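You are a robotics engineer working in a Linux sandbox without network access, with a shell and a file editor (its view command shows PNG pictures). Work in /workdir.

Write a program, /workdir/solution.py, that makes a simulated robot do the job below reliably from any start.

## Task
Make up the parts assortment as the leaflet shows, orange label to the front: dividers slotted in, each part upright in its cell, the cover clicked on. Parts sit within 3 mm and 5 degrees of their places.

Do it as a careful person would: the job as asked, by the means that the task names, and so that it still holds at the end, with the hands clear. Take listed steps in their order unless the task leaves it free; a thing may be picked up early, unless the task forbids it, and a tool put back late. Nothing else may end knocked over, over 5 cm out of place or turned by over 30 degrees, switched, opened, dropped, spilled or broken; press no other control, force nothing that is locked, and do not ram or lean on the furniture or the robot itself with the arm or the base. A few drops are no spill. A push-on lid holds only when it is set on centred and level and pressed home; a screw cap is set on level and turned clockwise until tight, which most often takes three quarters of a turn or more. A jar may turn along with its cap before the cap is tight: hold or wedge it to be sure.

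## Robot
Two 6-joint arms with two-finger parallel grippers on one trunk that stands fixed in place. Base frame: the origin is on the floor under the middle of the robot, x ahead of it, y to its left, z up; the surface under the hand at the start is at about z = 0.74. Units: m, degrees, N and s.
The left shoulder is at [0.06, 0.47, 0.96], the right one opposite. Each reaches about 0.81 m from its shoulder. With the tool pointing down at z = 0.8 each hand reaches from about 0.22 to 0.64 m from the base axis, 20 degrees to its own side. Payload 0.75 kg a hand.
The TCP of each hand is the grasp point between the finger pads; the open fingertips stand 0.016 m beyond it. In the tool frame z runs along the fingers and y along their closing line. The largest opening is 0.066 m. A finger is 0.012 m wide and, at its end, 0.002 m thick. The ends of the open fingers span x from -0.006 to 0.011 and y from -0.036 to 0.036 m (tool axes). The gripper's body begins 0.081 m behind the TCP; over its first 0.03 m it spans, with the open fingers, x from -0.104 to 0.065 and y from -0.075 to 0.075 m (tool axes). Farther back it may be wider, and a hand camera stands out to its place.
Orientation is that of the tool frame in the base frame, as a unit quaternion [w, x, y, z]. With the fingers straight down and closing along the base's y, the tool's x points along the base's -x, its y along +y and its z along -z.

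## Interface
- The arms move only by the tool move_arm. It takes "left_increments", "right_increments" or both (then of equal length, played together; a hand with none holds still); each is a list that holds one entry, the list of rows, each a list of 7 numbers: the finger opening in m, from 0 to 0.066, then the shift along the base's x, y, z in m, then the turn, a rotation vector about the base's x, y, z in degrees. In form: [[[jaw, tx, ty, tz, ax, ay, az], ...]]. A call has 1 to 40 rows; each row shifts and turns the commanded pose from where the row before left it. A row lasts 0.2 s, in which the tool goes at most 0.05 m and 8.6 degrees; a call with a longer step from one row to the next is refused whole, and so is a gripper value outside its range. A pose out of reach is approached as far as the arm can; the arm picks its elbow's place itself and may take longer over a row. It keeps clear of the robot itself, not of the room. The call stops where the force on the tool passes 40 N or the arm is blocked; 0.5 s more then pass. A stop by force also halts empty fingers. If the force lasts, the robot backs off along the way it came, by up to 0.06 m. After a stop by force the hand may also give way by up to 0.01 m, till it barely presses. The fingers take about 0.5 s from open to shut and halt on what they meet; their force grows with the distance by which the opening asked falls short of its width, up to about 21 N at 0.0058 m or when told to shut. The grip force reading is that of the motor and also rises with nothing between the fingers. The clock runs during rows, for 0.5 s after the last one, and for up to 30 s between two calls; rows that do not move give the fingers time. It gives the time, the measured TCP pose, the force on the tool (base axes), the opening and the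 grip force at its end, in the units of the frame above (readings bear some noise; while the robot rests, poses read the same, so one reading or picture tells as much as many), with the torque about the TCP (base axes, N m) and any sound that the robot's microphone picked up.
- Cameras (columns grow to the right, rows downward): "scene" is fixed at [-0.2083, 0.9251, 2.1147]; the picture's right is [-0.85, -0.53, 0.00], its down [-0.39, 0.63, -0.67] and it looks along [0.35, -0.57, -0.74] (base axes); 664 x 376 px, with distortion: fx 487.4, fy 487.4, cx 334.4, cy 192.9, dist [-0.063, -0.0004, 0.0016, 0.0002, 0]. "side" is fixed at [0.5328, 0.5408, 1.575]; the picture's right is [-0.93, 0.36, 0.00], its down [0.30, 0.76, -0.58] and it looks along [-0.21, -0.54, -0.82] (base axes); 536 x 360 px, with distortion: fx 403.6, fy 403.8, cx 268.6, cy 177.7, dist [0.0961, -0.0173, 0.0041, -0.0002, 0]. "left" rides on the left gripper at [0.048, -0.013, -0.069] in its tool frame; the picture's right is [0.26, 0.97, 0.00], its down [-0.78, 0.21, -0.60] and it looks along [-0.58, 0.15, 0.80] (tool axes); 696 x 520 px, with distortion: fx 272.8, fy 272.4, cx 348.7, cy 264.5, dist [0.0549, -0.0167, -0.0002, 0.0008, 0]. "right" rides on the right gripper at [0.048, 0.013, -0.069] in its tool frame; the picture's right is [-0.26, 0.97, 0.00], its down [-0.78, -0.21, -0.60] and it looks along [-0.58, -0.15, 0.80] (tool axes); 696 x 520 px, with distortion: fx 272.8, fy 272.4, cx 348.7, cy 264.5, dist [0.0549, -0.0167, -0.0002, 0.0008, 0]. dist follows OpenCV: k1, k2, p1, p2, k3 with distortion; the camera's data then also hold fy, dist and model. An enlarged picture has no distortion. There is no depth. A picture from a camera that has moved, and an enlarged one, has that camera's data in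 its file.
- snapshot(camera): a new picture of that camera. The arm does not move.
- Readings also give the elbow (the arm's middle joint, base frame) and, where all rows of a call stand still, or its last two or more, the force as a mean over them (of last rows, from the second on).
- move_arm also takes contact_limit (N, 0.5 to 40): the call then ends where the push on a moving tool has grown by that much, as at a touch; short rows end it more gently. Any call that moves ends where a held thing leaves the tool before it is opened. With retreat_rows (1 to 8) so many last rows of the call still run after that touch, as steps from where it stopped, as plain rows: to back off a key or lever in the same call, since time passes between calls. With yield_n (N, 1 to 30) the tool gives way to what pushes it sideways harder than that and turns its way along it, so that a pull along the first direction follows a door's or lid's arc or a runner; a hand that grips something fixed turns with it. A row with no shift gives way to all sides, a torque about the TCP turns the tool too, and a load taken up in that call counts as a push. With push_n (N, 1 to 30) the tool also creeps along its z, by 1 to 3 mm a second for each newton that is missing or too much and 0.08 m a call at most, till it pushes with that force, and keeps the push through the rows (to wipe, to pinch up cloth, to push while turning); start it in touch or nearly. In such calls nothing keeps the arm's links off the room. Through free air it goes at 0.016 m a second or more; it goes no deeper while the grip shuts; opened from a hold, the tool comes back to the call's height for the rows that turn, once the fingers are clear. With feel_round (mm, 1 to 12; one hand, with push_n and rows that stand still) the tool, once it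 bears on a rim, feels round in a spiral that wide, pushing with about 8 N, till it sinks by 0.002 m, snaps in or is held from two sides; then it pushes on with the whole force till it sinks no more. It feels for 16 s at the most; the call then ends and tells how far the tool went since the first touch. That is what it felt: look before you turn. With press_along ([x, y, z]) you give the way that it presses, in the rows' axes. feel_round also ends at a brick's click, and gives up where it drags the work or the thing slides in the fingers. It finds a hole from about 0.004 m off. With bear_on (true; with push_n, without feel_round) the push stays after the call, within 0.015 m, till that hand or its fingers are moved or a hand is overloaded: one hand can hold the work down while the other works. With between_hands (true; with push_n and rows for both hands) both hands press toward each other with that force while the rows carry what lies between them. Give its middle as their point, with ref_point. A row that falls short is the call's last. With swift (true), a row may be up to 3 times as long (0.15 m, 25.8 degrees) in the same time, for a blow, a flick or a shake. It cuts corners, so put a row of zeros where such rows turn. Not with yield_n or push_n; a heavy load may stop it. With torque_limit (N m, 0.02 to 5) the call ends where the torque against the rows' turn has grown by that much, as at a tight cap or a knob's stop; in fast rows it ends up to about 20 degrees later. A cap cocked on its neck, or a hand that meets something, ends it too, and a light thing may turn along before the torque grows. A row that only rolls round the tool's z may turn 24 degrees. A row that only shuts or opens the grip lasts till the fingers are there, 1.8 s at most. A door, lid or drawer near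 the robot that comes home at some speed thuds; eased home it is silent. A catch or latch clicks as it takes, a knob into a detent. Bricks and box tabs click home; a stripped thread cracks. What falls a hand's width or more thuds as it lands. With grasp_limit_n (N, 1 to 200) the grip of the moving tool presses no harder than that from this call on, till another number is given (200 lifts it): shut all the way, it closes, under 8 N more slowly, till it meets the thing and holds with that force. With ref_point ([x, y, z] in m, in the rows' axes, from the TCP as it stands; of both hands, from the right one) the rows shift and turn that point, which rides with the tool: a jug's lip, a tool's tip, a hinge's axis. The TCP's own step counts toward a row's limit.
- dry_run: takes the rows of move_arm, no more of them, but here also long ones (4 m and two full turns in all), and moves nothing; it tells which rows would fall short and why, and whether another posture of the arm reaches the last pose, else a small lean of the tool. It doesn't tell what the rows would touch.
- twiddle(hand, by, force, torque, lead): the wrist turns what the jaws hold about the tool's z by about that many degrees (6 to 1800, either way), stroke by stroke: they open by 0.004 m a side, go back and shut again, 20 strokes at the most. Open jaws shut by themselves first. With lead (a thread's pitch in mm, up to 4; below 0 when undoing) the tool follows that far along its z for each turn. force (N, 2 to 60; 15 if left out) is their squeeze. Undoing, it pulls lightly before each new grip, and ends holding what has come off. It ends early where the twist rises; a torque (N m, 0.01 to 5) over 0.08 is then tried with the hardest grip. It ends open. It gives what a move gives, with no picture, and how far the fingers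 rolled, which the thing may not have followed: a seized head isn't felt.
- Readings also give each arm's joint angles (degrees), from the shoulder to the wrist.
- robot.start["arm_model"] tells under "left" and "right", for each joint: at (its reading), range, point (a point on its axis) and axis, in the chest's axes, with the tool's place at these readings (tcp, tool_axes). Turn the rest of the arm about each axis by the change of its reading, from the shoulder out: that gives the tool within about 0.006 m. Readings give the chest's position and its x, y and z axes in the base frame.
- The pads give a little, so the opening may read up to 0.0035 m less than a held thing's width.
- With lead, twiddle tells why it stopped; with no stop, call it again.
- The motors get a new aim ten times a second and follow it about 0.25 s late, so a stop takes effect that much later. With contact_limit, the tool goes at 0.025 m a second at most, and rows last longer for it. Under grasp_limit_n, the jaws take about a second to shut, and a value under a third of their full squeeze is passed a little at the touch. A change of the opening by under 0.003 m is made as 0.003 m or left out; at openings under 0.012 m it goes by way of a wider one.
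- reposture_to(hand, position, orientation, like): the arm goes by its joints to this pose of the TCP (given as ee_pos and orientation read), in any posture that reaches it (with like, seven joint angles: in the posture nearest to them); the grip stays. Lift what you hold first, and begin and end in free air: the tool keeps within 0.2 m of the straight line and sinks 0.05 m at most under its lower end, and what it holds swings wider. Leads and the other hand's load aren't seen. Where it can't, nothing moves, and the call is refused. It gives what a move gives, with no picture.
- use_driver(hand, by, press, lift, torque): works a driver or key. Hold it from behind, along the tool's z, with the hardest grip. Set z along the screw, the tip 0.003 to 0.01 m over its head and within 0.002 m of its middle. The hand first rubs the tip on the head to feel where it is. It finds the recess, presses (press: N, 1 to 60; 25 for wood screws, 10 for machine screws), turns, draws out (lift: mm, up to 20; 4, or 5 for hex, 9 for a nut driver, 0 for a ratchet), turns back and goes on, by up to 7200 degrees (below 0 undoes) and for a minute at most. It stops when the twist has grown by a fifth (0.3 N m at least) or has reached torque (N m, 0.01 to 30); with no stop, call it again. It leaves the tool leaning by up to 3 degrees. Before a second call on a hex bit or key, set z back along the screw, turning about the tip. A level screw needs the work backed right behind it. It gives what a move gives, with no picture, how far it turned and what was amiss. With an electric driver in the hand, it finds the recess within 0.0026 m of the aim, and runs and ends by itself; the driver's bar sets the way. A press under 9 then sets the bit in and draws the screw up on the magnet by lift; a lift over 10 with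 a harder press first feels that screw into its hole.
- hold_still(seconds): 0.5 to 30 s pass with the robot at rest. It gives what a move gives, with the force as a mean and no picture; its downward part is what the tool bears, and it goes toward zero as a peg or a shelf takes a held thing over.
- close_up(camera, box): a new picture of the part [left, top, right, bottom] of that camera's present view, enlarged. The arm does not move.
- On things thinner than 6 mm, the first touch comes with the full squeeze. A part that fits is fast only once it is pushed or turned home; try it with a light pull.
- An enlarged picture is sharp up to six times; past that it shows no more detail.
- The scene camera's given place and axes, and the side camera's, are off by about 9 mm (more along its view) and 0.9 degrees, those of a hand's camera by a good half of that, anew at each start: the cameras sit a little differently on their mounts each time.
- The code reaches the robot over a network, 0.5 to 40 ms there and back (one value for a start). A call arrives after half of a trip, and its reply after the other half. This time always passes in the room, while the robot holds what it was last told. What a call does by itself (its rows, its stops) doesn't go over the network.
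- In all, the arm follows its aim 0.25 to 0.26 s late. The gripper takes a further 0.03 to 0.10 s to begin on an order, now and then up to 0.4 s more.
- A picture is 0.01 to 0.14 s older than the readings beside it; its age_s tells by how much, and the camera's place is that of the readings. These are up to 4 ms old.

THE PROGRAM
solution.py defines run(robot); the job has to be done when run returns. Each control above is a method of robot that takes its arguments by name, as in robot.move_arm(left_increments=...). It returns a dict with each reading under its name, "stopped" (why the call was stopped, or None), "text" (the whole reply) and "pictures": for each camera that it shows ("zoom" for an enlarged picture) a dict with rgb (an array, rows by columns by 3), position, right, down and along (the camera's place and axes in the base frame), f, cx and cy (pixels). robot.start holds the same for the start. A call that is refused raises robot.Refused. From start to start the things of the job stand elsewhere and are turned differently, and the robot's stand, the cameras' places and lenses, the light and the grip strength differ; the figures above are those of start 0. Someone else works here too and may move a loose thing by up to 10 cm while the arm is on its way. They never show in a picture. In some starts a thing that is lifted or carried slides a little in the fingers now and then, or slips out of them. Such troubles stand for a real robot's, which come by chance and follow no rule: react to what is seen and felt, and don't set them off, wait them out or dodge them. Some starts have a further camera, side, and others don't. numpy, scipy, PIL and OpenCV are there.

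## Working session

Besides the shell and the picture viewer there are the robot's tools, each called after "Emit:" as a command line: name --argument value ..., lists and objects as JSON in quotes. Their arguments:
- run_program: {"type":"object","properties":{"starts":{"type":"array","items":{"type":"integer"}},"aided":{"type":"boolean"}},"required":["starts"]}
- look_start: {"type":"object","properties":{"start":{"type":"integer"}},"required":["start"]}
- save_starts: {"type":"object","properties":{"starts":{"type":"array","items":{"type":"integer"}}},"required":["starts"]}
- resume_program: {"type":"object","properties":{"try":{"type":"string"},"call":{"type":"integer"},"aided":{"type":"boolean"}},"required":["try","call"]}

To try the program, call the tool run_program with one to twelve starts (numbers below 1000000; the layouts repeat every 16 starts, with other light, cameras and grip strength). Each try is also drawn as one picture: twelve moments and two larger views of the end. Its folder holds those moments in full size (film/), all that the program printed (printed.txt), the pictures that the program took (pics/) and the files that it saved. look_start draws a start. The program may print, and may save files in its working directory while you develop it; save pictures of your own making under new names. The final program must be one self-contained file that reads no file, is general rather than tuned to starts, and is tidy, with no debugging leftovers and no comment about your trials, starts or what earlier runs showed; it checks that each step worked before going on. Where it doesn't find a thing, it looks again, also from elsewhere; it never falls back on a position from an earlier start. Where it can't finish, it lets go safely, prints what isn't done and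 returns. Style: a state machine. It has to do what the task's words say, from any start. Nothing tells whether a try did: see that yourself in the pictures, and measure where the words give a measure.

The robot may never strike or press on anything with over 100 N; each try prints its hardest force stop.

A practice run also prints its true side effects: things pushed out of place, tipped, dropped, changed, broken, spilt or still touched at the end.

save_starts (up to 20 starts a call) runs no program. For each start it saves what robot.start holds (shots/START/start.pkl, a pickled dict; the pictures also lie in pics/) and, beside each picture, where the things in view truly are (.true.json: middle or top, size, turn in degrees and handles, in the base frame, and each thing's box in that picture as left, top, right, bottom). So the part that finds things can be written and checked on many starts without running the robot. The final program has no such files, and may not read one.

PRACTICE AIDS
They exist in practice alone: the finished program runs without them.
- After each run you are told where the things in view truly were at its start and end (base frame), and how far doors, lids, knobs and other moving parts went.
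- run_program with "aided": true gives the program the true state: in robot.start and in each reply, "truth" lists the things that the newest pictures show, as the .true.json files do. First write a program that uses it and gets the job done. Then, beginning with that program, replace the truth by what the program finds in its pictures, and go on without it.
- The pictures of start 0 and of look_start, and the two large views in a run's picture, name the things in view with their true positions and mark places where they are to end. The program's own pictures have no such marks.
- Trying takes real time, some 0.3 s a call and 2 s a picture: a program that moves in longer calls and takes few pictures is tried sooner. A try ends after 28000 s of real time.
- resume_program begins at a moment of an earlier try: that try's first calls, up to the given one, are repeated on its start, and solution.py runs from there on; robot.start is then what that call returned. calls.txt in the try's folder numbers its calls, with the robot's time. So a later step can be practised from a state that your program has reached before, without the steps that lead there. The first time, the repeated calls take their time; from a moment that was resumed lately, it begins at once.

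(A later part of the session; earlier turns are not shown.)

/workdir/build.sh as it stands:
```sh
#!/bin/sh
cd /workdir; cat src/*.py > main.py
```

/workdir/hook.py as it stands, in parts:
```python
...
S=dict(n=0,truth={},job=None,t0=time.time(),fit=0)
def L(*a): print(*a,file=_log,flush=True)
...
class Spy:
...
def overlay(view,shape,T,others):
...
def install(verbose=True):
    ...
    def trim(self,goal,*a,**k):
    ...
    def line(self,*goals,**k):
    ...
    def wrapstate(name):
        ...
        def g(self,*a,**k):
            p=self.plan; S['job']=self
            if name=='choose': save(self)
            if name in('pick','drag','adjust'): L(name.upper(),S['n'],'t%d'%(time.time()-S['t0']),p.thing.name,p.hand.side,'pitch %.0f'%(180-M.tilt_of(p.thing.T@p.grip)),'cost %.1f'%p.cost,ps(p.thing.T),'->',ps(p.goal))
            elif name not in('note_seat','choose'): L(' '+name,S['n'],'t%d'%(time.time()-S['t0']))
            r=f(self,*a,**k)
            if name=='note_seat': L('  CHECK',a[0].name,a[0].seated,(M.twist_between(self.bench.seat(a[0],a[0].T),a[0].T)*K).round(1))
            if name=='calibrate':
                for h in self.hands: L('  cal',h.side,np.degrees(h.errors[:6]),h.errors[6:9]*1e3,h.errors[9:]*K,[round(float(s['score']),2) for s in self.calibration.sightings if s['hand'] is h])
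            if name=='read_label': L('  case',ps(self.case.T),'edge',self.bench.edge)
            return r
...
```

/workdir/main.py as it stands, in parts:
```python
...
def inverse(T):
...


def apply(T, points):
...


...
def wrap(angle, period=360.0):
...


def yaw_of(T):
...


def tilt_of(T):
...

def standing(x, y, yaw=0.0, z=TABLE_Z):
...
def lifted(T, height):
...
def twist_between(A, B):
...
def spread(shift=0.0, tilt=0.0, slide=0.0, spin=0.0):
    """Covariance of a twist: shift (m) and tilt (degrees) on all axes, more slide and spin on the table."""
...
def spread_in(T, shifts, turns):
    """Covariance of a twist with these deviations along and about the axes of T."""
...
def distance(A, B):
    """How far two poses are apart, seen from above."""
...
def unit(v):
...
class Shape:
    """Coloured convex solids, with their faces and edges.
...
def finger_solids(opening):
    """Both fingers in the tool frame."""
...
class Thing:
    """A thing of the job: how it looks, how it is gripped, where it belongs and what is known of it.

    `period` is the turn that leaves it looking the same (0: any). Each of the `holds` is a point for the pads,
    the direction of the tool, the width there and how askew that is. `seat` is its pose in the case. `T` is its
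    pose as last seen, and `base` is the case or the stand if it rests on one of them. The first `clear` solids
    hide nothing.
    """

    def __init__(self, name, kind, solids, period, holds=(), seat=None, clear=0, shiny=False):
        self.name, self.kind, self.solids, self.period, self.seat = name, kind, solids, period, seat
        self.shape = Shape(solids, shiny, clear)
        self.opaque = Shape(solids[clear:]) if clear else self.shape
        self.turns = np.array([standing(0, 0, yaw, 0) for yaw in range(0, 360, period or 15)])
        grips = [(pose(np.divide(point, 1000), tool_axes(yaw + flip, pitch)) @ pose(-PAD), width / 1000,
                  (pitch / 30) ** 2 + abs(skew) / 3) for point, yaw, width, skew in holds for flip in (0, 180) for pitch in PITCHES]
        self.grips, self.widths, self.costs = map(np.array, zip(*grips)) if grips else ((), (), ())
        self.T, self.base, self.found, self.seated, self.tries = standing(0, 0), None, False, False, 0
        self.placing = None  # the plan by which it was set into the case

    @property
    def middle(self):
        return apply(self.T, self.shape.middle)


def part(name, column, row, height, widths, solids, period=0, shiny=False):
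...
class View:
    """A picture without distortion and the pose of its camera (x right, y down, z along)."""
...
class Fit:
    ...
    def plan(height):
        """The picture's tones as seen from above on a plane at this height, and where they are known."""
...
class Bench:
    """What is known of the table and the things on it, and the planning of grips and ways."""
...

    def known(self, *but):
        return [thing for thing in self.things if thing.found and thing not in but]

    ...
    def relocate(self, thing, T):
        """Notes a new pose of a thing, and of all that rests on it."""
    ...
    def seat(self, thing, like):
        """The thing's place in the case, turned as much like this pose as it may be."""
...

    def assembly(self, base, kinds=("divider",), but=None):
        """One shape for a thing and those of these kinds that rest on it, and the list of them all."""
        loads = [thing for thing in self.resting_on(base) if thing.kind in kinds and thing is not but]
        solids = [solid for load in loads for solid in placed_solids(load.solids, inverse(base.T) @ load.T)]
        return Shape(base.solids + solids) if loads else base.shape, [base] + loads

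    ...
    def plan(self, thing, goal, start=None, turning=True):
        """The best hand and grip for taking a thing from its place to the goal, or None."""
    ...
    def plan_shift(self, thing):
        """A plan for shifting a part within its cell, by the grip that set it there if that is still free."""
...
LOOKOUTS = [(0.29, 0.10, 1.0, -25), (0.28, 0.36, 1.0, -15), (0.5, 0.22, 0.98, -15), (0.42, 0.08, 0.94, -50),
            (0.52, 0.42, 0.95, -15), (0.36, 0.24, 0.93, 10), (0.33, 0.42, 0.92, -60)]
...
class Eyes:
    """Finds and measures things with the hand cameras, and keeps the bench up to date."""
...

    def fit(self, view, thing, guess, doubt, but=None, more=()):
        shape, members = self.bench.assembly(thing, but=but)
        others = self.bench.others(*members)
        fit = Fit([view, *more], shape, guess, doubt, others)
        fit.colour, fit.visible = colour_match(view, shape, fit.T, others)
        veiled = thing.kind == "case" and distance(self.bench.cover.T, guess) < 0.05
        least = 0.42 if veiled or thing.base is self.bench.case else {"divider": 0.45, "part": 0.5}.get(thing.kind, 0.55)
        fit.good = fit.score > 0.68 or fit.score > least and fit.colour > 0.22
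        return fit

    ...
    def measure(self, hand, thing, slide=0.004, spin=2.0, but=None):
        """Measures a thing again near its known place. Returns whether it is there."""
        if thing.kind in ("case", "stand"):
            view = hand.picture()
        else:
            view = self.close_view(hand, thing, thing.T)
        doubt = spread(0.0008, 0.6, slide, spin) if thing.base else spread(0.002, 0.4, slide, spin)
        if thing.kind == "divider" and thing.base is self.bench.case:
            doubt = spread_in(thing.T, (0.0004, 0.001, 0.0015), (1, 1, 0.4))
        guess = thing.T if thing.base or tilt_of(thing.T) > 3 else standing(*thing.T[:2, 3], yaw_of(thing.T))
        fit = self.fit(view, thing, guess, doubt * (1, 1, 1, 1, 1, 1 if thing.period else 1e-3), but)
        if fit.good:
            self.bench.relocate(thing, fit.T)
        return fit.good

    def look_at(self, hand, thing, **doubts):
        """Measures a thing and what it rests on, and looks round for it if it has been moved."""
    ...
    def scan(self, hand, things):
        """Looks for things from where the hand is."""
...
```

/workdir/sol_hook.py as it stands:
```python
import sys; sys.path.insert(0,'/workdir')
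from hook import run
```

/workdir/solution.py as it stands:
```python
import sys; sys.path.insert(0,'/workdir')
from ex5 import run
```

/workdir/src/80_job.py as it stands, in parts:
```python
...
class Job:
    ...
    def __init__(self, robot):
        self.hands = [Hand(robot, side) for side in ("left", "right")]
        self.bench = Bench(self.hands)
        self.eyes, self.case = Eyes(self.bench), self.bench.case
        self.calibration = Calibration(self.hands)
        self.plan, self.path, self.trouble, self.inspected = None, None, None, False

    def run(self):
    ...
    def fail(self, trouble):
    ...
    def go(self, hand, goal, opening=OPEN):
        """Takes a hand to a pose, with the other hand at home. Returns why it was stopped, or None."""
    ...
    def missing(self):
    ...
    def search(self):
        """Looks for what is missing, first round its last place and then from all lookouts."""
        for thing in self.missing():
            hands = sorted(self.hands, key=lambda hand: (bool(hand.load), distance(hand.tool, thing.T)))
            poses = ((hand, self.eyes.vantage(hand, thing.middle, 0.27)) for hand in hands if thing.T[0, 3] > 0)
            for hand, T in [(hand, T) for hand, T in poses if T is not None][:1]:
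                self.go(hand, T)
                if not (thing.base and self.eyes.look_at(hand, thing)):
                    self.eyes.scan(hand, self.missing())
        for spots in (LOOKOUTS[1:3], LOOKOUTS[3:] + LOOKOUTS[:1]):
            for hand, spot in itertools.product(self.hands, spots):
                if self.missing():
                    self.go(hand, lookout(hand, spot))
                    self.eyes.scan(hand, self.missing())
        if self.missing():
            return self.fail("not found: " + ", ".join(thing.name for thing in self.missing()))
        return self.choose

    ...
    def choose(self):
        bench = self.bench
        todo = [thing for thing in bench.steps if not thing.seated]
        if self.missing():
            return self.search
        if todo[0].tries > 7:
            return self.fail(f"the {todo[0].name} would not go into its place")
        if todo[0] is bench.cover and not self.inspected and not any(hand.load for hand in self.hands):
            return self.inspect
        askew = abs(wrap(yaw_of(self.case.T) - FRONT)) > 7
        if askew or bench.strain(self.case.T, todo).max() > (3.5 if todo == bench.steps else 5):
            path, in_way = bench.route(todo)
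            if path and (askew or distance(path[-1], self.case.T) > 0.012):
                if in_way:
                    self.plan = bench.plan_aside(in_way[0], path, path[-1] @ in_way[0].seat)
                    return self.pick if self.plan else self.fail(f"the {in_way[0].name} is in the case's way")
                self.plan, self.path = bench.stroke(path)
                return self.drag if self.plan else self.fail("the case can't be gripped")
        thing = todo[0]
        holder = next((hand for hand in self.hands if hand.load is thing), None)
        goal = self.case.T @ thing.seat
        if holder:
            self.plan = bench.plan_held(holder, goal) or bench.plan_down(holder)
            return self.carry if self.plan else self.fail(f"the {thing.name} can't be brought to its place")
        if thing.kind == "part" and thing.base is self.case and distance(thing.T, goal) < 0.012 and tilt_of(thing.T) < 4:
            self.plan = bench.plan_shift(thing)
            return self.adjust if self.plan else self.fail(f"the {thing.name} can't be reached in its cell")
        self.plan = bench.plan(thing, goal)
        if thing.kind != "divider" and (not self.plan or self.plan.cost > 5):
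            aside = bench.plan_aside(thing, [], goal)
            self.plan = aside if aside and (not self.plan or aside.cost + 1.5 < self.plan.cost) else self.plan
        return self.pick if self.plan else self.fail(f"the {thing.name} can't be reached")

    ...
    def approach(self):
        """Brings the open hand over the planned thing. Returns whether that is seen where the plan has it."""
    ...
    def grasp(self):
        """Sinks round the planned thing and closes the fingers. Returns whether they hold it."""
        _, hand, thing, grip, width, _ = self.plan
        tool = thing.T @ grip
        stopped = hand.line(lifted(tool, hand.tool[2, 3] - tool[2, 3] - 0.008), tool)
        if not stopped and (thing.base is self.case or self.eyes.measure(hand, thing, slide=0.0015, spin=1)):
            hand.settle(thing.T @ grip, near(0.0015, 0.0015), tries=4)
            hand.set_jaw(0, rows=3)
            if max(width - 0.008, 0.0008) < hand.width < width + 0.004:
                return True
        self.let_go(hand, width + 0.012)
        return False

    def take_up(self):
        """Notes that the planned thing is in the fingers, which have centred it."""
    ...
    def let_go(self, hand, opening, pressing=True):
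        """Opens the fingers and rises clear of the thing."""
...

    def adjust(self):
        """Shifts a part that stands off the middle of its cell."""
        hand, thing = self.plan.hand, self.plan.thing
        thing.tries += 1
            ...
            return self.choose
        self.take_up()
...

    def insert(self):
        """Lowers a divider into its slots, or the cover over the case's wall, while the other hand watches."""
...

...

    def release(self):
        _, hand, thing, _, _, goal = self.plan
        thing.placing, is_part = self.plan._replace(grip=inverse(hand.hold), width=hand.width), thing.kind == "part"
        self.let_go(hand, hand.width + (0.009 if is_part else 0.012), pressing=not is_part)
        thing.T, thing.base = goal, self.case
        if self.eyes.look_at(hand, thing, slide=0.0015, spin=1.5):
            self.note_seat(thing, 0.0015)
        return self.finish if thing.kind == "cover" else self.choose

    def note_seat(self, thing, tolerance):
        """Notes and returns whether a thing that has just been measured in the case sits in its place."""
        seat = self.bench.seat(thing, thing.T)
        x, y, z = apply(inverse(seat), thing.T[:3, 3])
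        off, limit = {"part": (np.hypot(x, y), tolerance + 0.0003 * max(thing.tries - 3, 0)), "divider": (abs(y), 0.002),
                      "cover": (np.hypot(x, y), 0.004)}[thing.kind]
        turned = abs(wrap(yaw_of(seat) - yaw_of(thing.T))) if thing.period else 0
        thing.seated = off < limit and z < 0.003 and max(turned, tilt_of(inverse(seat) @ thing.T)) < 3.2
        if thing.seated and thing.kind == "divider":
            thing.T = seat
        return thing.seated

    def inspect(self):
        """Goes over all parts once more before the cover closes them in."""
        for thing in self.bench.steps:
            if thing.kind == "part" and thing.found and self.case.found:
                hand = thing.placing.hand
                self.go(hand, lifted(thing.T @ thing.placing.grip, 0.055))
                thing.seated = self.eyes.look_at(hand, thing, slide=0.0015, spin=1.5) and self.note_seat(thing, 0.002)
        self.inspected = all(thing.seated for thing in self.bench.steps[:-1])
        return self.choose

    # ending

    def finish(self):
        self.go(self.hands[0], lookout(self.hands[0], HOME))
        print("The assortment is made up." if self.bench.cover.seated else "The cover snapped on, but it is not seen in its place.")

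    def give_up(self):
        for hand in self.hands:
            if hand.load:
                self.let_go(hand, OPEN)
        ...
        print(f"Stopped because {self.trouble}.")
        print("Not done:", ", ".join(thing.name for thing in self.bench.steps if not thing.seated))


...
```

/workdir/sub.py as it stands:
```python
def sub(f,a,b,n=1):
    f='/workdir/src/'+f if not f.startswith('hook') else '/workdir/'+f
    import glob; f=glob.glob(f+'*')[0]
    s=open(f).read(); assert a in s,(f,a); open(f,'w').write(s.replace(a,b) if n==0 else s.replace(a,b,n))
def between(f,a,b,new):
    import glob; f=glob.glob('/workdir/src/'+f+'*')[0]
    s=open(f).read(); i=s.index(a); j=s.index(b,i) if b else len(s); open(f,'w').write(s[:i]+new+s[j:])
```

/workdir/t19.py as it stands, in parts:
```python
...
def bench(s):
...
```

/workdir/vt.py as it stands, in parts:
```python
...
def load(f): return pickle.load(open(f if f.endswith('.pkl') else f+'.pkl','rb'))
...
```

```bash
cd /workdir; cat > t31.py <<'E'
import sys,pickle,numpy as np,hook,cv2,collections,importlib
from multiprocessing import Pool
M=hook.M; np.set_printoptions(precision=1,suppress=True,linewidth=200)
D=[pickle.load(open(f+'/ring.pkl','rb')) for f in sys.argv[2:]]
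VAR={'a':(0.0008,0.6),'b':(0.0002,0.3),'c':(0.0004,0.3)}
def one(a):
    k,i=a; s=D[k]['shots'][i]; vs=[M.View(v) for v in s['views']]
    for v in vs: v.fingers=(M.Shape(M.finger_solids(s['width'])),s['tool'])
    class H: fingers=vs[0].fingers
    b=M.Bench([H]); e=M.Eyes(b)
    for t,(n,T,fo,base) in zip(b.things,D[k]['world']): t.T,t.found=T,fo; t.base={'case':b.case,'stand':b.stand,None:None}[base]
    th=[t for t in b.things if t.name==s['name']][0]; c=b.case
    f=e.fit(vs[0],c,M.standing(*c.T[:2,3],M.yaw_of(c.T)),M.spread(0.002,0.4,0.004,2),th); b.relocate(c,f.T); seat=b.seat(th,th.T); r={}
    for key in sys.argv[1]:
        g=e.fit(vs[1],th,seat,M.spread(*VAR[key],0.0015,1.5)*(1,1,1,1,1,1 if th.period else 1e-3))
        r[key]=np.r_[M.apply(M.inverse(c.T),g.T[:3,3])*1e3-th.seat[:3,3]*1e3,g.score]
        if key==sys.argv[1][0]: cv2.imwrite('my/ring/%d_%s_%s%d.jpg'%(k,th.name.split()[0],s['side'][0],s['dy']),hook.overlay(vs[1],g.shape,g.T,g.others))
    ray=M.apply(M.inverse(c.T),[seat[:3,3],vs[1].eye]); ray=M.unit((ray[0]-ray[1])*(1,1,0))[:2]
    return k,th.name,r,ray,f.score,(f.T[2,3]-M.TABLE_Z)*1e3
import os; os.makedirs('my/ring',exist_ok=True)
R=Pool(2).map(one,[(k,i) for k,d in enumerate(D) for i in range(len(d['shots']))])
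print('case score',np.mean([r[4] for r in R]).round(2),'z',np.mean([r[5] for r in R]).round(2),np.std([r[5] for r in R]).round(2))
for key in sys.argv[1]:
    allr=[]
    for name in dict.fromkeys(r[1] for r in R):
        al=[];ac=[];z=[];sc=[];ms=[]
        for k in range(len(D)):
            rs=[r for r in R if r[0]==k and r[1]==name]; P=np.array([r[2][key] for r in rs]); ray=np.array([r[3] for r in rs])
            A=np.concatenate([np.c_[np.eye(2),q] for q in ray]); x=np.linalg.lstsq(A,P[:,:2].ravel(),rcond=None)[0]; m=x[:2]; ms.append(m)
            d=P[:,:2]-m; al+=list((d*ray).sum(1)); ac+=list(d[:,0]*ray[:,1]-d[:,1]*ray[:,0]); z+=list(P[:,2]); sc+=list(P[:,3])
        allr+=list(np.hypot(al,ac))
        print(key,'%-8s along %5.2f±%.2f across %5.2f±%.2f z %5.2f±%.2f e %.2f min %.2f'%(name.split()[0],np.mean(al),np.std(al),np.mean(ac),np.std(ac),np.mean(z),np.std(z),np.mean(sc),np.min(sc)),*ms)
    print(key,'rms %.2f max %.2f'%(np.sqrt(np.mean(np.square(allr))),np.max(allr)))
E
python3 t31.py ab runs/031_start1; grep ERR runs/028_start1/log.txt | cut -c1-400
```

```text
case score 0.75 z 0.74 0.37
a yellow   along  0.81±0.22 across  0.00±0.21 z -1.78±0.34 e 0.75 min 0.62 [-0.3  0.9]
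a red      along  0.44±0.17 across -0.13±0.13 z  0.81±0.31 e 0.82 min 0.75 [0.3 0.6]
a silver   along  0.64±0.43 across -0.11±0.28 z -1.94±0.91 e 0.68 min 0.60 [-0.7  1.8]
a pink     along  0.52±0.15 across -0.06±0.19 z -0.54±0.33 e 0.86 min 0.81 [ 0.8 -0.6]
a copper   along  0.19±0.08 across -0.13±0.07 z  0.43±0.58 e 0.71 min 0.53 [ 0.2 -0.9]
a green    along  0.43±0.14 across -0.06±0.11 z -0.66±0.71 e 0.51 min 0.45 [0.8 0.1]
a gold     along  0.44±0.07 across -0.08±0.10 z -0.59±0.16 e 0.88 min 0.82 [-0.7 -1. ]
a cream    along  0.30±0.10 across -0.13±0.10 z  0.46±0.40 e 0.68 min 0.59 [0.3 0.7]
a black    along  0.73±0.11 across -0.07±0.16 z -0.44±0.48 e 0.68 min 0.55 [-0.8 -1. ]
a rms 0.60 max 1.17
b yellow   along  0.55±0.14 across  0.03±0.20 z -0.45±0.11 e 0.67 min 0.58 [-0.4  0.8]
b red      along  0.51±0.14 across -0.15±0.12 z  0.16±0.08 e 0.80 min 0.73 [0.3 0.6]
b silver   along  0.02±0.33 across -0.12±0.11 z -0.26±0.11 e 0.60 min 0.52 [-0.9  2. ]
b pink     along  0.42±0.10 across -0.03±0.16 z -0.17±0.12 e 0.85 min 0.80 [ 0.8 -0.6]
b copper   along  0.25±0.05 across -0.14±0.06 z  0.06±0.12 e 0.70 min 0.51 [ 0.3 -0.9]
b green    along  0.29±0.10 across -0.08±0.12 z -0.07±0.10 e 0.50 min 0.44 [1.  0.1]
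b gold     along  0.22±0.11 across -0.05±0.09 z -0.15±0.05 e 0.87 min 0.81 [-0.7 -1. ]
b cream    along  0.33±0.10 across -0.14±0.11 z  0.10±0.12 e 0.67 min 0.57 [0.3 0.8]
b black    along  0.63±0.09 across -0.06±0.15 z -0.12±0.12 e 0.67 min 0.55 [-0.8 -1.1]
b rms 0.46 max 0.86
ERR [('long', 0.5, -0.4), ('long', 0.5, -0.6), ('short', 0.5, -0.5), ('short', 0.5, -0.5), ('silver', 2.0, 1.1), ('red', 1.0, 0.1), ('yellow', 1.0, 0.1), ('green', -0.0, -1.0), ('copper', -1.0, -1.0), ('pink', 0.0, -1.0), ('gold', -1.0, -0.1), ('cream', 1.0, -1.1), ('fluted', -1.0, -0.1), ('clear', 0.0, 0.0)]
```

Emit:
resume_program --try "028_start6" --call 522

```text
start 6: the program ran to its end; ended at 976 s after 148 calls; force stops 0; side effects: none; picture: runs/032_start6/film.png
truly, at the start (base frame, m): grey assortment case middle [0.403, -0.131, 0.752], turned 62.0 degrees; long white divider middle [0.316, -0.371, 0.754], turned -83.0 degrees; long white divider middle [0.348, -0.367, 0.754], turned -83.0 degrees; short orange divider middle [0.381, -0.362, 0.754], turned -83.0 degrees; short orange divider middle [0.414, -0.358, 0.754], turned -83.0 degrees; silver capacitor middle [0.564, 0.003, 0.763], turned 92.0 degrees; red wire spool middle [0.592, -0.189, 0.758], turned -115.0 degrees; yellow transformer middle [0.569, -0.079, 0.759], turned -98.0 degrees; green pilot lamp middle [0.31, 0.255, 0.761], turned -24.0 degrees; copper choke middle [0.491, 0.304, 0.758], turned 120.0 degrees; pink capacitor middle [0.328, 0.184, 0.761], turned -167.0 degrees; gold heat sink middle [0.727, 0.202, 0.757], turned 114.0 degrees; cream rheostat middle [0.3, 0.033, 0.763], turned 134.0 degrees; fluted black knob middle [0.57, 0.153, 0.757], turned 97.0 degrees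; clear cover middle [0.547, -0.358, 0.775], turned -92.0 degrees; divider stand middle [0.365, -0.365, 0.745], turned -83.0 degrees
truly, at the end (base frame, m): grey assortment case middle [0.342, -0.008, 0.752], turned -90.0 degrees; long white divider middle [0.368, -0.008, 0.754], turned -90.0 degrees; long white divider middle [0.317, -0.008, 0.754], turned -90.0 degrees; short orange divider middle [0.342, -0.035, 0.754], turned -180.0 degrees; short orange divider middle [0.342, 0.019, 0.754], turned -180.0 degrees; silver capacitor middle [0.393, 0.046, 0.767], turned 90.0 degrees; red wire spool middle [0.393, -0.007, 0.762], turned -100.0 degrees; yellow transformer middle [0.392, -0.065, 0.763], turned -90.0 degrees; green pilot lamp middle [0.342, 0.049, 0.765], turned -22.0 degrees; copper choke middle [0.342, -0.008, 0.762], turned 89.0 degrees; pink capacitor middle [0.342, -0.063, 0.765], turned -88.0 degrees; gold heat sink middle [0.291, 0.046, 0.761], turned -90.0 degrees; cream rheostat middle [0.291, -0.008, 0.767], turned 163.0 degrees; fluted black knob middle [0.29, -0.062, 0.761], turned 133.0 degrees; clear cover middle [0.547, -0.358, 0.775], turned -92.0 degrees; divider stand middle [0.365, -0.365, 0.745], turned -82.0 degrees
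```

```bash
cd /workdir; python3 t31.py bc runs/032_start6; grep ERR runs/028_start6/log.txt | cut -c90-400; cp sol_hook.py solution.py
```

```text
case score 0.79 z -0.11 0.59
b yellow   along  0.50±0.13 across -0.06±0.13 z -0.27±0.14 e 0.72 min 0.54 [ 2.8 -1.4]
b red      along  0.33±0.09 across -0.10±0.17 z  0.26±0.08 e 0.82 min 0.76 [-0.5 -0.1]
b silver   along -0.02±0.15 across -0.22±0.15 z -0.37±0.13 e 0.63 min 0.57 [0.6 0.4]
b pink     along  0.22±0.08 across -0.13±0.22 z -0.13±0.10 e 0.89 min 0.84 [ 0.4 -0.5]
b copper   along  0.12±0.06 across -0.15±0.08 z  0.07±0.10 e 0.72 min 0.55 [ 0.1 -0.1]
b green    along  0.08±0.46 across -0.26±0.33 z -0.12±0.11 e 0.54 min 0.50 [-1.2  0.2]
b gold     along  0.19±0.09 across -0.14±0.08 z -0.17±0.11 e 0.90 min 0.86 [0.4 0. ]
b cream    along  0.21±0.14 across -0.09±0.22 z  0.12±0.11 e 0.67 min 0.62 [-0.4 -0.2]
b black    along  0.49±0.13 across -0.10±0.14 z -0.10±0.18 e 0.68 min 0.63 [-0.7 -0.9]
b rms 0.42 max 1.03
c yellow   along  0.58±0.13 across -0.05±0.13 z -0.82±0.33 e 0.75 min 0.62 [ 2.8 -1.4]
c red      along  0.28±0.10 across -0.09±0.17 z  0.57±0.18 e 0.84 min 0.78 [-0.5 -0.2]
c silver   along  0.34±0.09 across -0.22±0.12 z -1.02±0.41 e 0.68 min 0.62 [0.7 0.3]
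c pink     along  0.25±0.08 across -0.13±0.23 z -0.25±0.21 e 0.90 min 0.84 [ 0.4 -0.5]
c copper   along  0.10±0.07 across -0.15±0.09 z  0.21±0.29 e 0.72 min 0.55 [ 0.1 -0. ]
c green    along  0.13±0.46 across -0.27±0.35 z -0.38±0.25 e 0.55 min 0.51 [-1.2  0.2]
c gold     along  0.26±0.12 across -0.15±0.12 z -0.39±0.23 e 0.91 min 0.87 [0.4 0.1]
c cream    along  0.13±0.12 across -0.13±0.18 z  0.30±0.17 e 0.68 min 0.63 [-0.3 -0.2]
c black    along  0.51±0.15 across -0.10±0.15 z -0.27±0.45 e 0.68 min 0.63 [-0.7 -0.9]
c rms 0.45 max 1.04
silver', 1.0, 0.0), ('red', -0.0, 1.0), ('yellow', -1.0, -2.0), ('green', -0.0, 2.0), ('copper', 0.0, 0.0), ('pink', 0.0, -0.0), ('gold', -0.0, -0.0), ('cream', -0.0, 1.0), ('fluted', -0.0, 1.0), ('clear', 0.0, 0.0)]
```

```bash
cd /workdir; grep -n -E 'yellow' runs/028_start6/log.txt | cut -c1-170 | tail -8;  grep -n -E '^ *(inspect|ADJUST|PICK)' runs/028_start6/log.txt | cut -c1-80 | tail -12; python3 mont.py my/m.png 3 0.7 my/ring/0_yellow_*.jpg runs/028_start6/dbg/52[5-7]_yellow.jpg
```

```text
185:   fit 240 load yellow transformer e0.76 c0.67 v0.95 n286 OK (387.2 -57.9 9.0 y90.6 t1.4) d [-0.23  1.17  0.22  1.11 -0.25  0.3 ]
186:   fit 240 load yellow transformer e0.76 c0.67 v0.95 n286 OK (387.2 -57.9 9.0 y90.6 t1.5) d [-0.23  1.19  0.22  1.14 -0.25  0.28]
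191:   fit 252 measure yellow transformer e0.69 c0.72 v0.96 n293 OK (386.2 -58.9 3.7 y90.2 t0.7) d [-1.11 -0.79  0.11  0.47 -0.26 -0.2 ]
192:  CHECK yellow transformer True [-1.1 -0.8  0.1  0.5 -0.3 -0.2]
451:   fit 526 measure yellow transformer e0.77 c0.59 v0.96 n288 OK (386.1 -58.3 3.2 y90.5 t0.5) d [-0.52  0.39 -0.45 -0.06  0.31  0.2 ]
452:  CHECK yellow transformer True [-1.6 -0.4 -0.3  0.4  0.  -0. ]
512:VERDICT PASS 16 case [0.342, -0.008, 0.752] -90.0 long:1.1 long:0.5 short:1.1 short:1.1 silver:1.0 red:1.0 yellow:2.2 green:2.0 copper:0.0 pink:0.0 gold:0.0 cream:1.0
513:ERR [('long', 0.5, 1.0), ('long', 0.5, 0.0), ('short', 1.0, 0.5), ('short', 1.0, 0.5), ('silver', 1.0, 0.0), ('red', -0.0, 1.0), ('yellow', -1.0, -2.0), ('green', -0.
275:PICK 341 t400 pink capacitor left pitch 14 cost 1.7 (318.9 191.0 -1.7 y14.0 
284:PICK 349 t412 pink capacitor left pitch 15 cost 1.6 (262.7 115.3 -4.0 y10.2 
307:PICK 372 t438 copper choke left pitch 1 cost 1.4 (481.4 313.6 -3.7 y0.6 t0.7
330:PICK 401 t466 green lamp left pitch 0 cost 1.3 (300.4 262.5 -2.7 y-2.3 t0.1)
353:PICK 424 t493 gold heat sink left pitch 42 cost 14.8 (717.7 212.8 -2.9 y114.
360:PICK 436 t505 gold heat sink left pitch 49 cost 14.9 (717.5 208.9 -0.2 y114.
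365:PICK 441 t514 gold heat sink left pitch 49 cost 7.3 (718.3 211.5 -3.5 y-45.1
380:PICK 460 t539 gold heat sink left pitch 0 cost 1.3 (459.7 397.8 0.4 y90.3 t0
403:PICK 478 t563 cream rheostat left pitch 0 cost 2.2 (401.5 259.2 0.2 y30.0 t0
426:PICK 499 t588 black knob left pitch 7 cost 1.6 (563.6 162.9 -4.1 y-5.9 t0.2)
449: inspect 522 t612
477:PICK 551 t649 cover right pitch 0 cost 0.2 (545.2 -351.2 1.3 y88.3 t0.5) -> 
```

View /workdir/my/m.png

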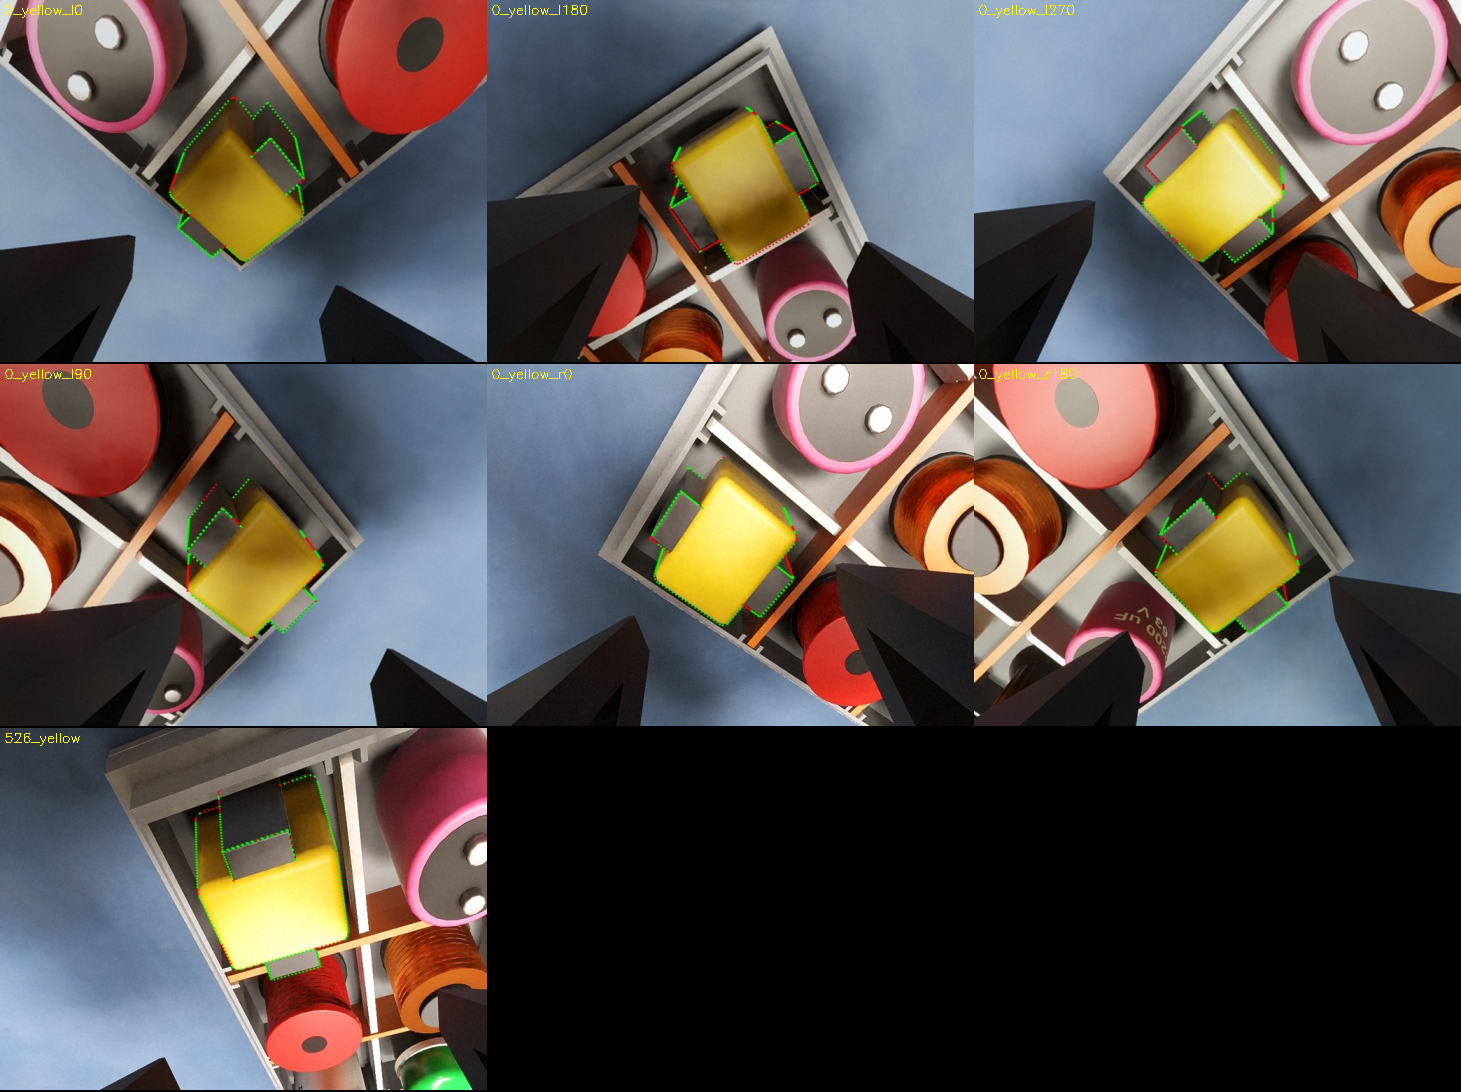

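```bash
cd /workdir; sed -n '178,192p;449,452p' runs/028_start6/log.txt | cut -c1-170; python3 mont.py my/m.png 2 1.0 runs/028_start6/dbg/525_case.jpg runs/028_start6/dbg/251_case.jpg
```

```text
 carry 232 t298
   fit 234 load yellow transformer e0.67 c0.72 v1.00 n307 OK (390.0 -53.9 44.1 y91.0 t0.8) d [ 0.28 -0.37 -0.06 -0.08  0.19  0.08]
   fit 234 load yellow transformer e0.66 c0.66 v1.00 n298 OK (389.7 -55.6 45.4 y91.5 t6.4) d [-0.04 -2.04  1.26 -6.83  1.12  0.5 ]
   fit 235 measure case e0.63 c0.67 v0.49 n348 OK (336.5 -3.3 0.1 y-89.8 t0.3) d [ 1.73  1.08  0.06  0.18 -0.19 -0.54]
 lower 235 t303
   settle 237 True [-2.0 -4.1 -4.0|-0.9] [-1.7 -3.1 -2.4|-0.1] [0.2 0.9 -1.7|-0.2]
   fit 239 measure case e0.66 c0.71 v0.48 n330 OK (335.9 -4.1 -0.5 y-89.4 t0.2) d [-0.58 -0.77 -0.53 -0.04 -0.16  0.4 ]
   fit 240 load yellow transformer e0.76 c0.67 v0.95 n286 OK (387.2 -57.9 9.0 y90.6 t1.4) d [-0.23  1.17  0.22  1.11 -0.25  0.3 ]
   fit 240 load yellow transformer e0.76 c0.67 v0.95 n286 OK (387.2 -57.9 9.0 y90.6 t1.5) d [-0.23  1.19  0.22  1.14 -0.25  0.28]
   settle 248 False [0.5 0.3 -3.8|0.0] [1.4 2.1 0.1|-0.3] [-1.8 0.4 0.7|-0.0] [0.0 -1.1 -0.7|0.2] [1.4 0.5 0.4|-0.3] [-0.6 -2.0 -1.2|0.2] [1.4 0.5 0.1|0.0] [-0.8 -1.0 -0.
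 release 248 t315
   jaw 249 44.5 -> 44.4 moved [-0.84 -0.19  0.21]
   fit 251 measure case e0.70 c0.70 v0.49 n521 OK (336.0 -3.5 -0.3 y-89.6 t0.1) d [ 0.09  0.64 -0.31  0.13 -0.   -0.23]
   fit 252 measure yellow transformer e0.69 c0.72 v0.96 n293 OK (386.2 -58.9 3.7 y90.2 t0.7) d [-1.11 -0.79  0.11  0.47 -0.26 -0.2 ]
  CHECK yellow transformer True [-1.1 -0.8  0.1  0.5 -0.3 -0.2]
 inspect 522 t612
   fit 525 measure case e0.81 c0.49 v0.21 n298 OK (336.2 -3.4 -0.5 y-89.5 t0.2) d [ 1.15 -1.66 -0.55  0.1  -0.2  -0.21]
   fit 526 measure yellow transformer e0.77 c0.59 v0.96 n288 OK (386.1 -58.3 3.2 y90.5 t0.5) d [-0.52  0.39 -0.45 -0.06  0.31  0.2 ]
  CHECK yellow transformer True [-1.6 -0.4 -0.3  0.4  0.  -0. ]
```

View /workdir/my/m.png

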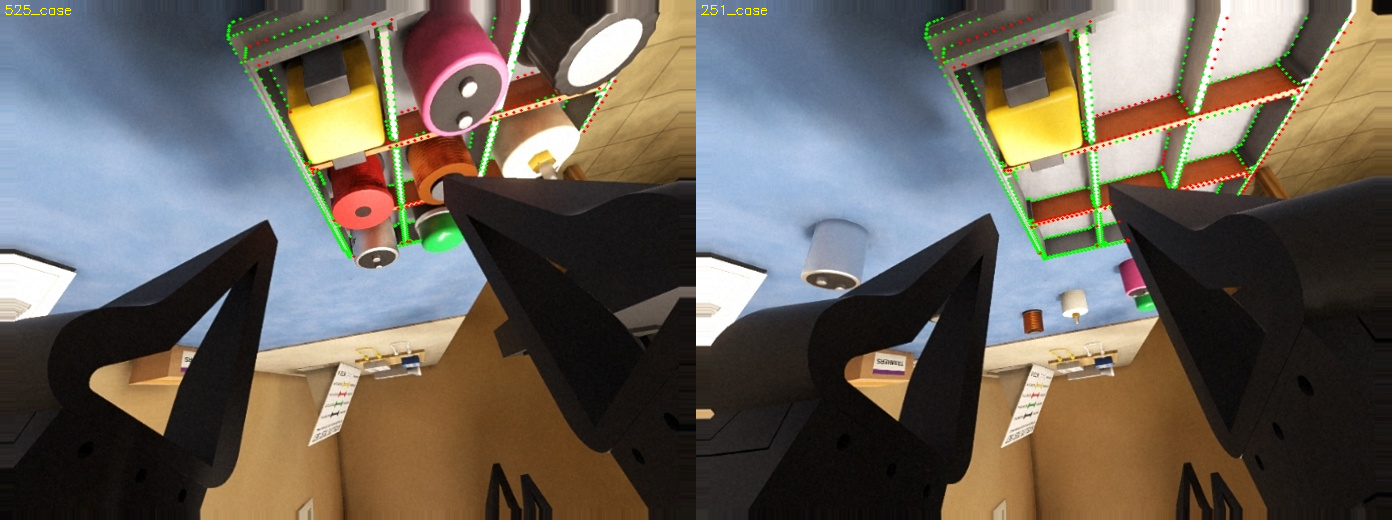

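```bash
cd /workdir; for f in runs/*/log.txt; do awk -v f=$f '/^PICK/{p=$4" "$5} /^ (carry|lower|insert|withdraw)/{s=$1} /^PICK/{s="pick"} /!!/{b=$0} /^ lost/{print f, p, s, substr(b,1,110)}' $f; done; grep -h -i -E 'slid|slip' runs/*/log.txt | sed -E 's/[0-9.-]+/N/g' | sort | uniq -c | cut -c1-200
```

```text
runs/017_start2/log.txt white divider withdraw 
runs/020_start2/log.txt pink capacitor carry    !! 214 None [] OOR [-3.3  4.6  0.9]
runs/021_start2/log.txt cream rheostat carry 
runs/021_start3/log.txt cream rheostat carry 
runs/021_start8/log.txt cream rheostat carry 
runs/021_start9/log.txt cream rheostat carry 
runs/027_start4/log.txt yellow transformer pick    !! 264 stopped in row 5 (left hand): the held thing left the tool; the commanded pose is now the measured o
runs/027_start4/log.txt cover right carry    !! 576 stopped in row 5 (right hand): the held thing left the tool; the commanded pose is now the measured 
runs/027_start6/log.txt gold heat pick    !! 468 stopped in row 5 (left hand): the held thing left the tool; the commanded pose is now the measured o
```

```bash
cd /workdir; grep -h -n -B7 -A6 'held thing left' runs/027_start4/log.txt | cut -c1-190 | sed 's/  */ /g' | tail -16; grep -l 'held thing left' runs/*/log.txt; grep -h -B6 -A1 'held thing left' runs/028_start6/log.txt runs/027_start6/log.txt | cut -c1-190 | sed 's/  */ /g'; sed -n '353,366p' runs/028_start6/log.txt | cut -c1-170
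```

```text
--
479- fit 570 measure cover e0.85 c0.91 v0.40 n300 OK (550.7 -326.6 0.6 y91.1 t0.1) d [ 0.42 -0.19 0.62 -0.02 -0.09 0.09]
480- settle 570 True [-0.7 -0.9 0.2|0.3]
481- jaw 571 0.0 -> 13.4 moved [ 0.5 -0.29 -0.19]
482- settle 574 True [0.0 0.0 35.0|0.0] [4.0 0.8 9.7|-0.1] [3.5 2.3 5.7|0.1] [-0.6 -0.7 1.0|-0.1]
483- fit 575 load cover e0.81 c0.90 v0.39 n299 OK (552.3 -325.1 35.2 y91.2 t0.4) d [-0.16 0.46 0.52 0.16 -0.17 -0.02]
484- fit 575 load cover e0.80 c0.90 v0.39 n297 OK (552.3 -325.1 35.3 y91.1 t0.4) d [-0.2 0.4 0.65 0.13 -0.17 -0.03]
485- carry 575 t904
486: !! 576 stopped in row 5 (right hand): the held thing left the tool; the commanded pose is now the measured one [] [0.6 0.7 0.4]
487: line 576 stopped in row 5 (right hand): the held thing left the tool; the commanded pose is now the measured one miss [-183.88 232.96 -7.64 -0.5 0.52 -0.86] F [0.6, 0.7, 0.
488- lost 576 t906
489- jaw 578 66.0 -> 66.0 moved [ 0.1 -0.1 0.3]
490- search 579 t908
491- fit 582 <genexpr> cover e0.95 c0.97 v0.65 n316 OK (548.9 -304.9 -0.8 y92.9 t0.1) d [-0.09 1.15 -0.78 0.11 0.07 2.87]
492-PICK 582 t913 cover right pitch 0 cost 0.2 (548.9 -304.9 -0.8 y92.9 t0.1) -> (339.3 -4.0 15.2 y90.5 t0.1)
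493- fit 584 measure cover e0.87 c0.92 v0.51 n281 OK (547.3 -304.3 1.1 y92.9 t0.1) d [-1.59 0.54 1.05 -0.09 -0.04 0.01]
runs/008_start6/log.txt
runs/027_start4/log.txt
runs/027_start6/log.txt
 fit 458 <genexpr> gold heat sink e0.92 c0.71 v1.00 n929 OK (717.8 217.6 -2.6 y131.2 t0.2) d [ 6.81 -1.42 -2.59 0.19 0.05 -18.78]
PICK 458 t766 gold heat sink left pitch 49 cost 7.6 (717.8 217.6 -2.6 y131.2 t0.2) -> (460.0 400.0 0.0 y-90.0 t0.0)
 fit 460 measure gold heat sink e0.91 c0.64 v0.75 n853 OK (716.3 216.3 0.1 y131.0 t0.3) d [-1.51 -1.27 0.15 0.13 0.25 -0.19]
 fit 462 measure gold heat sink e0.73 c0.60 v1.00 n621 OK (720.0 210.2 -2.1 y130.9 t2.6) d [ 3.73 -6.12 -2.1 2.09 1.6 -0.05]
 settle 466 False [4.9 -6.7 -1.9|0.2] [-0.5 2.1 -7.5|0.4] [-3.6 1.7 -9.0|-0.5] [-0.4 0.8 -7.7|0.6] [-3.8 1.2 -10.4|-0.2]
 jaw 467 0.0 -> 35.5 moved [-0.09 0.84 -0.42]
 !! 468 stopped in row 5 (left hand): the held thing left the tool; the commanded pose is now the measured one [] [-0.4 0.5 0. ]
 line 468 stopped in row 5 (left hand): the held thing left the tool; the commanded pose is now the measured one miss [ 4.37 -1.72 20.34 -0.67 -1.5 -0.11] F [-0.4, 0.5, 0.0] w 0.0
 settle 468 False [0.0 0.0 35.0|0.0]
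PICK 424 t493 gold heat sink left pitch 42 cost 14.8 (717.7 212.8 -2.9 y114.3 t0.2) -> (460.0 420.0 0.0 y-90.0 t0.0)
   fit 426 measure gold heat sink e0.89 c0.60 v0.90 n787 OK (717.2 209.2 -0.6 y114.4 t0.3) d [-0.54 -3.58 -0.57  0.24  0.22  0.04]
   fit 428 measure gold heat sink e0.91 c0.68 v1.00 n771 OK (717.5 208.9 -0.2 y114.2 t0.4) d [ 0.33 -0.3  -0.19  0.26  0.35 -0.18]
   settle 432 False [1.2 1.1 0.7|-0.3] [0.6 1.8 -1.4|0.5] [0.7 0.4 4.5|0.0] [1.7 0.1 3.7|0.0] [1.2 0.8 3.2|0.3]
   jaw 433 0.0 -> 35.9 moved [1.67 0.56 1.23]
   relax 434 moved [ 0.63 -0.06  2.16]
   jaw 435 56.0 -> 55.9 moved [0.23 0.62 0.37]
PICK 436 t505 gold heat sink left pitch 49 cost 14.9 (717.5 208.9 -0.2 y114.2 t0.4) -> (460.0 420.0 0.0 y-90.0 t0.0)
   fit 438 measure gold heat sink e0.43 c0.53 v0.88 n768 BAD (720.5 208.8 -1.3 y114.6 t0.3) d [ 3.   -0.14 -1.31  0.28  0.01  0.46]
 search 438 t508
   fit 441 <genexpr> gold heat sink e0.72 c0.63 v1.00 n915 OK (722.1 207.4 -3.3 y134.9 t0.1) d [-15.91   3.37  -3.26   0.04   0.05 -15.12]
   fit 441 <genexpr> gold heat sink e0.90 c0.72 v1.00 n913 OK (718.3 211.5 -3.5 y-45.1 t0.2) d [-19.73   7.5   -3.45   0.15   0.06  14.88]
PICK 441 t514 gold heat sink left pitch 49 cost 7.3 (718.3 211.5 -3.5 y-45.1 t0.2) -> (460.0 400.0 0.0 y90.0 t0.0)
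   fit 443 measure gold heat sink e0.92 c0.63 v0.68 n862 OK (717.4 209.6 -0.2 y-45.4 t0.4) d [-0.86 -1.88 -0.16  0.15  0.38 -0.25]
```

```bash
cd /workdir; cat > e5.py <<'E'
from sub import *
sub('70',"""        doubt = spread(0.0008, 0.6, slide, spin) if thing.base else spread(0.002, 0.4, slide, spin)
        if thing.kind == "divider" and thing.base is self.bench.case:
            doubt = spread_in(thing.T, (0.0004, 0.001, 0.0015), (1, 1, 0.4))
""","""        doubt = spread(0.0008, 0.6, slide, spin) if thing.base else spread(0.002, 0.4, slide, spin)
        if thing.kind == "divider" and thing.base is self.bench.case:
            doubt = spread_in(thing.T, (0.0004, 0.001, 0.0015), (1, 1, 0.4))
        if thing.kind == "part" and thing.base and tilt_of(thing.T) < 3:
            doubt = spread(0.0003, 0.3, slide, spin)
""")
sub('70','''    def fit(self, view, thing''','''    def best_vantage(self, target, away):
        """The hand that readily sees the target from steeply above, and its pose for that; None if there is none."""
        choices = [(hand, self.vantage(hand, target, away)) for hand in self.bench.hands]
        return min([(hand, T) for hand, T in choices if T is not None], default=None,
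                   key=lambda pair: 10 * bool(pair[0].load) + distance(pair[0].tool, pair[1]) / 0.15 - tilt_of(pair[1]) / 10)

    def fit(self, view, thing''')
between('80',"""        for thing in self.missing():
            hands = sorted""","        for spots in (LOOKOUTS[1:3]",'''        for thing in self.missing():
            vantage = self.eyes.best_vantage(thing.middle, 0.27) if thing.T[0, 3] > 0 and not thing.found else None
            if vantage:
                self.go(*vantage)
                if not (thing.base and self.eyes.look_at(vantage[0], thing)):
                    self.eyes.scan(vantage[0], self.missing())
''')
sub('80',"""        if todo[0] is bench.cover and not self.inspected and not any(hand.load for hand in self.hands):
            return self.inspect
""","""        if todo[0] is bench.cover and not self.inspected and not any(hand.load for hand in self.hands):
            return self.inspect
        if todo[0].kind == "part" and bench.in_cell(todo[0]):
            return self.check_part
""")
sub('80',"""        if thing.kind == "part" and thing.base is self.case and distance(thing.T, goal) < 0.012 and tilt_of(thing.T) < 4:
            self.plan = bench.plan_shift(thing)
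            return self.adjust if self.plan else self.fail(f"the {thing.name} can't be reached in its cell")
""","")
sub('60','''    def assembly(self, base''','''    def in_cell(self, thing):
        """Whether a part stands upright in its own cell."""
        return thing.base is self.case and distance(thing.T, self.case.T @ thing.seat) < 0.012 and tilt_of(thing.T) < 4

    def assembly(self, base''')
between('80',"    def adjust(self):","    def insert(self):","")
between('80',"    def release(self):","    # ending",'''    def release(self):
        _, hand, thing, _, _, goal = self.plan
        thing.placing, is_part = self.plan._replace(grip=inverse(hand.hold), width=hand.width), thing.kind == "part"
        self.let_go(hand, hand.width + (0.009 if is_part else 0.012), pressing=not is_part)
        thing.T, thing.base, self.inspected = goal, self.case, False
        return self.choose if is_part else self.check_fit

    # checking

    def check_fit(self):
        """Sees whether a divider or the cover is home."""
        hand, thing = self.plan.hand, self.plan.thing
        if self.eyes.look_at(hand, thing, slide=0.0015, spin=1.5):
            seat = self.bench.seat(thing, thing.T)
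            _, across, up = apply(inverse(seat), thing.T[:3, 3])
            thing.seated = abs(across) < (0.002 if thing.kind == "divider" else 0.004) and up < 0.003 and tilt_of(inverse(seat) @ thing.T) < 3
            thing.T = seat if thing.seated else thing.T
        return self.finish if thing.kind == "cover" else self.choose

    def check_part(self):
        """Measures the next part in its cell from above."""
        thing = self.bench.todo[0]
        vantage = self.eyes.best_vantage(thing.middle, 0.165)
        if not vantage:
            return self.fail(f"the {thing.name} can't be seen in its cell")
        self.go(*vantage)
        if not self.eyes.look_at(vantage[0], thing, slide=0.0015, spin=1.5):
            return self.search
        seat = self.bench.seat(thing, thing.T)
        off, turned = np.linalg.norm(thing.T[:2, 3] - seat[:2, 3]), abs(wrap(yaw_of(seat) - yaw_of(thing.T))) * bool(thing.period)
        self.plan = self.bench.plan_shift(thing)
        lenient = not self.plan or thing.tries > 4
        thing.seated = off < (0.003 if lenient else 0.002 if self.rounds else 0.0016) and turned < (4.5 if lenient else 3)
        if thing.seated:
            return self.choose
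        return self.adjust if self.plan else self.fail(f"the {thing.name} can't be reached in its cell")

    def adjust(self):
        """Shifts a part that stands off the middle of its cell by as much as the check found."""
        _, hand, thing, _, _, goal = self.plan
        correction = inverse(thing.T) @ goal
        thing.tries += 1
        if not (self.approach() and self.grasp()):
            return self.choose
        self.plan = self.plan._replace(goal=thing.T @ correction)
        self.take_up()
        hand.line(lifted(hand.tool, 0.004))
        hand.trim(lifted(self.plan.goal, 0.0018), 0.0007)
        return self.release

    def inspect(self):
        """Has all parts checked once more before the cover closes them in."""
        for thing in self.bench.steps:
            thing.seated &= thing.kind != "part"
        self.inspected, self.rounds = True, self.rounds + 1
        return self.choose

''')
sub('80',"""        self.plan, self.path, self.trouble, self.inspected = None, None, None, False
""","""        self.plan, self.path, self.trouble = None, None, None
        self.inspected, self.rounds = False, 0
""")
sub('80',"""        bench = self.bench
        todo = [thing for thing in bench.steps if not thing.seated]
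""","""        bench, todo = self.bench, self.bench.todo
""")
sub('60','''    def known(self, *but):''','''    @property
    def todo(self):
        return [thing for thing in self.steps if not thing.seated]

    def known(self, *but):''')
sub('80',"max(width - 0.008, 0.0008)","max(width - 0.012, 0.0008)")
sub('80',"""", ".join(thing.name for thing in self.bench.steps if not thing.seated))""","""", ".join(thing.name for thing in self.bench.todo))""")
sub('hook.py',"""            if name=='note_seat': L('  CHECK',a[0].name,a[0].seated,(M.twist_between(self.bench.seat(a[0],a[0].T),a[0].T)*K).round(1))
""","""            if name in('check_fit','check_part'): L('  CHECK',t.name,t.seated,(M.twist_between(self.bench.seat(t,t.T),t.T)*K).round(1))
""")
sub('hook.py',"('note_seat','choose')","('check_fit','check_part','choose')")
sub('hook.py',"p=self.plan; S['job']=self","p=self.plan; S['job']=self; t=(self.bench.todo+[None])[0]")
E
python3 e5.py; sh build.sh; python3 -c "import main"; grep -n "range(400)" src/80_job.py
```

```text
18:        for _ in range(400):
```

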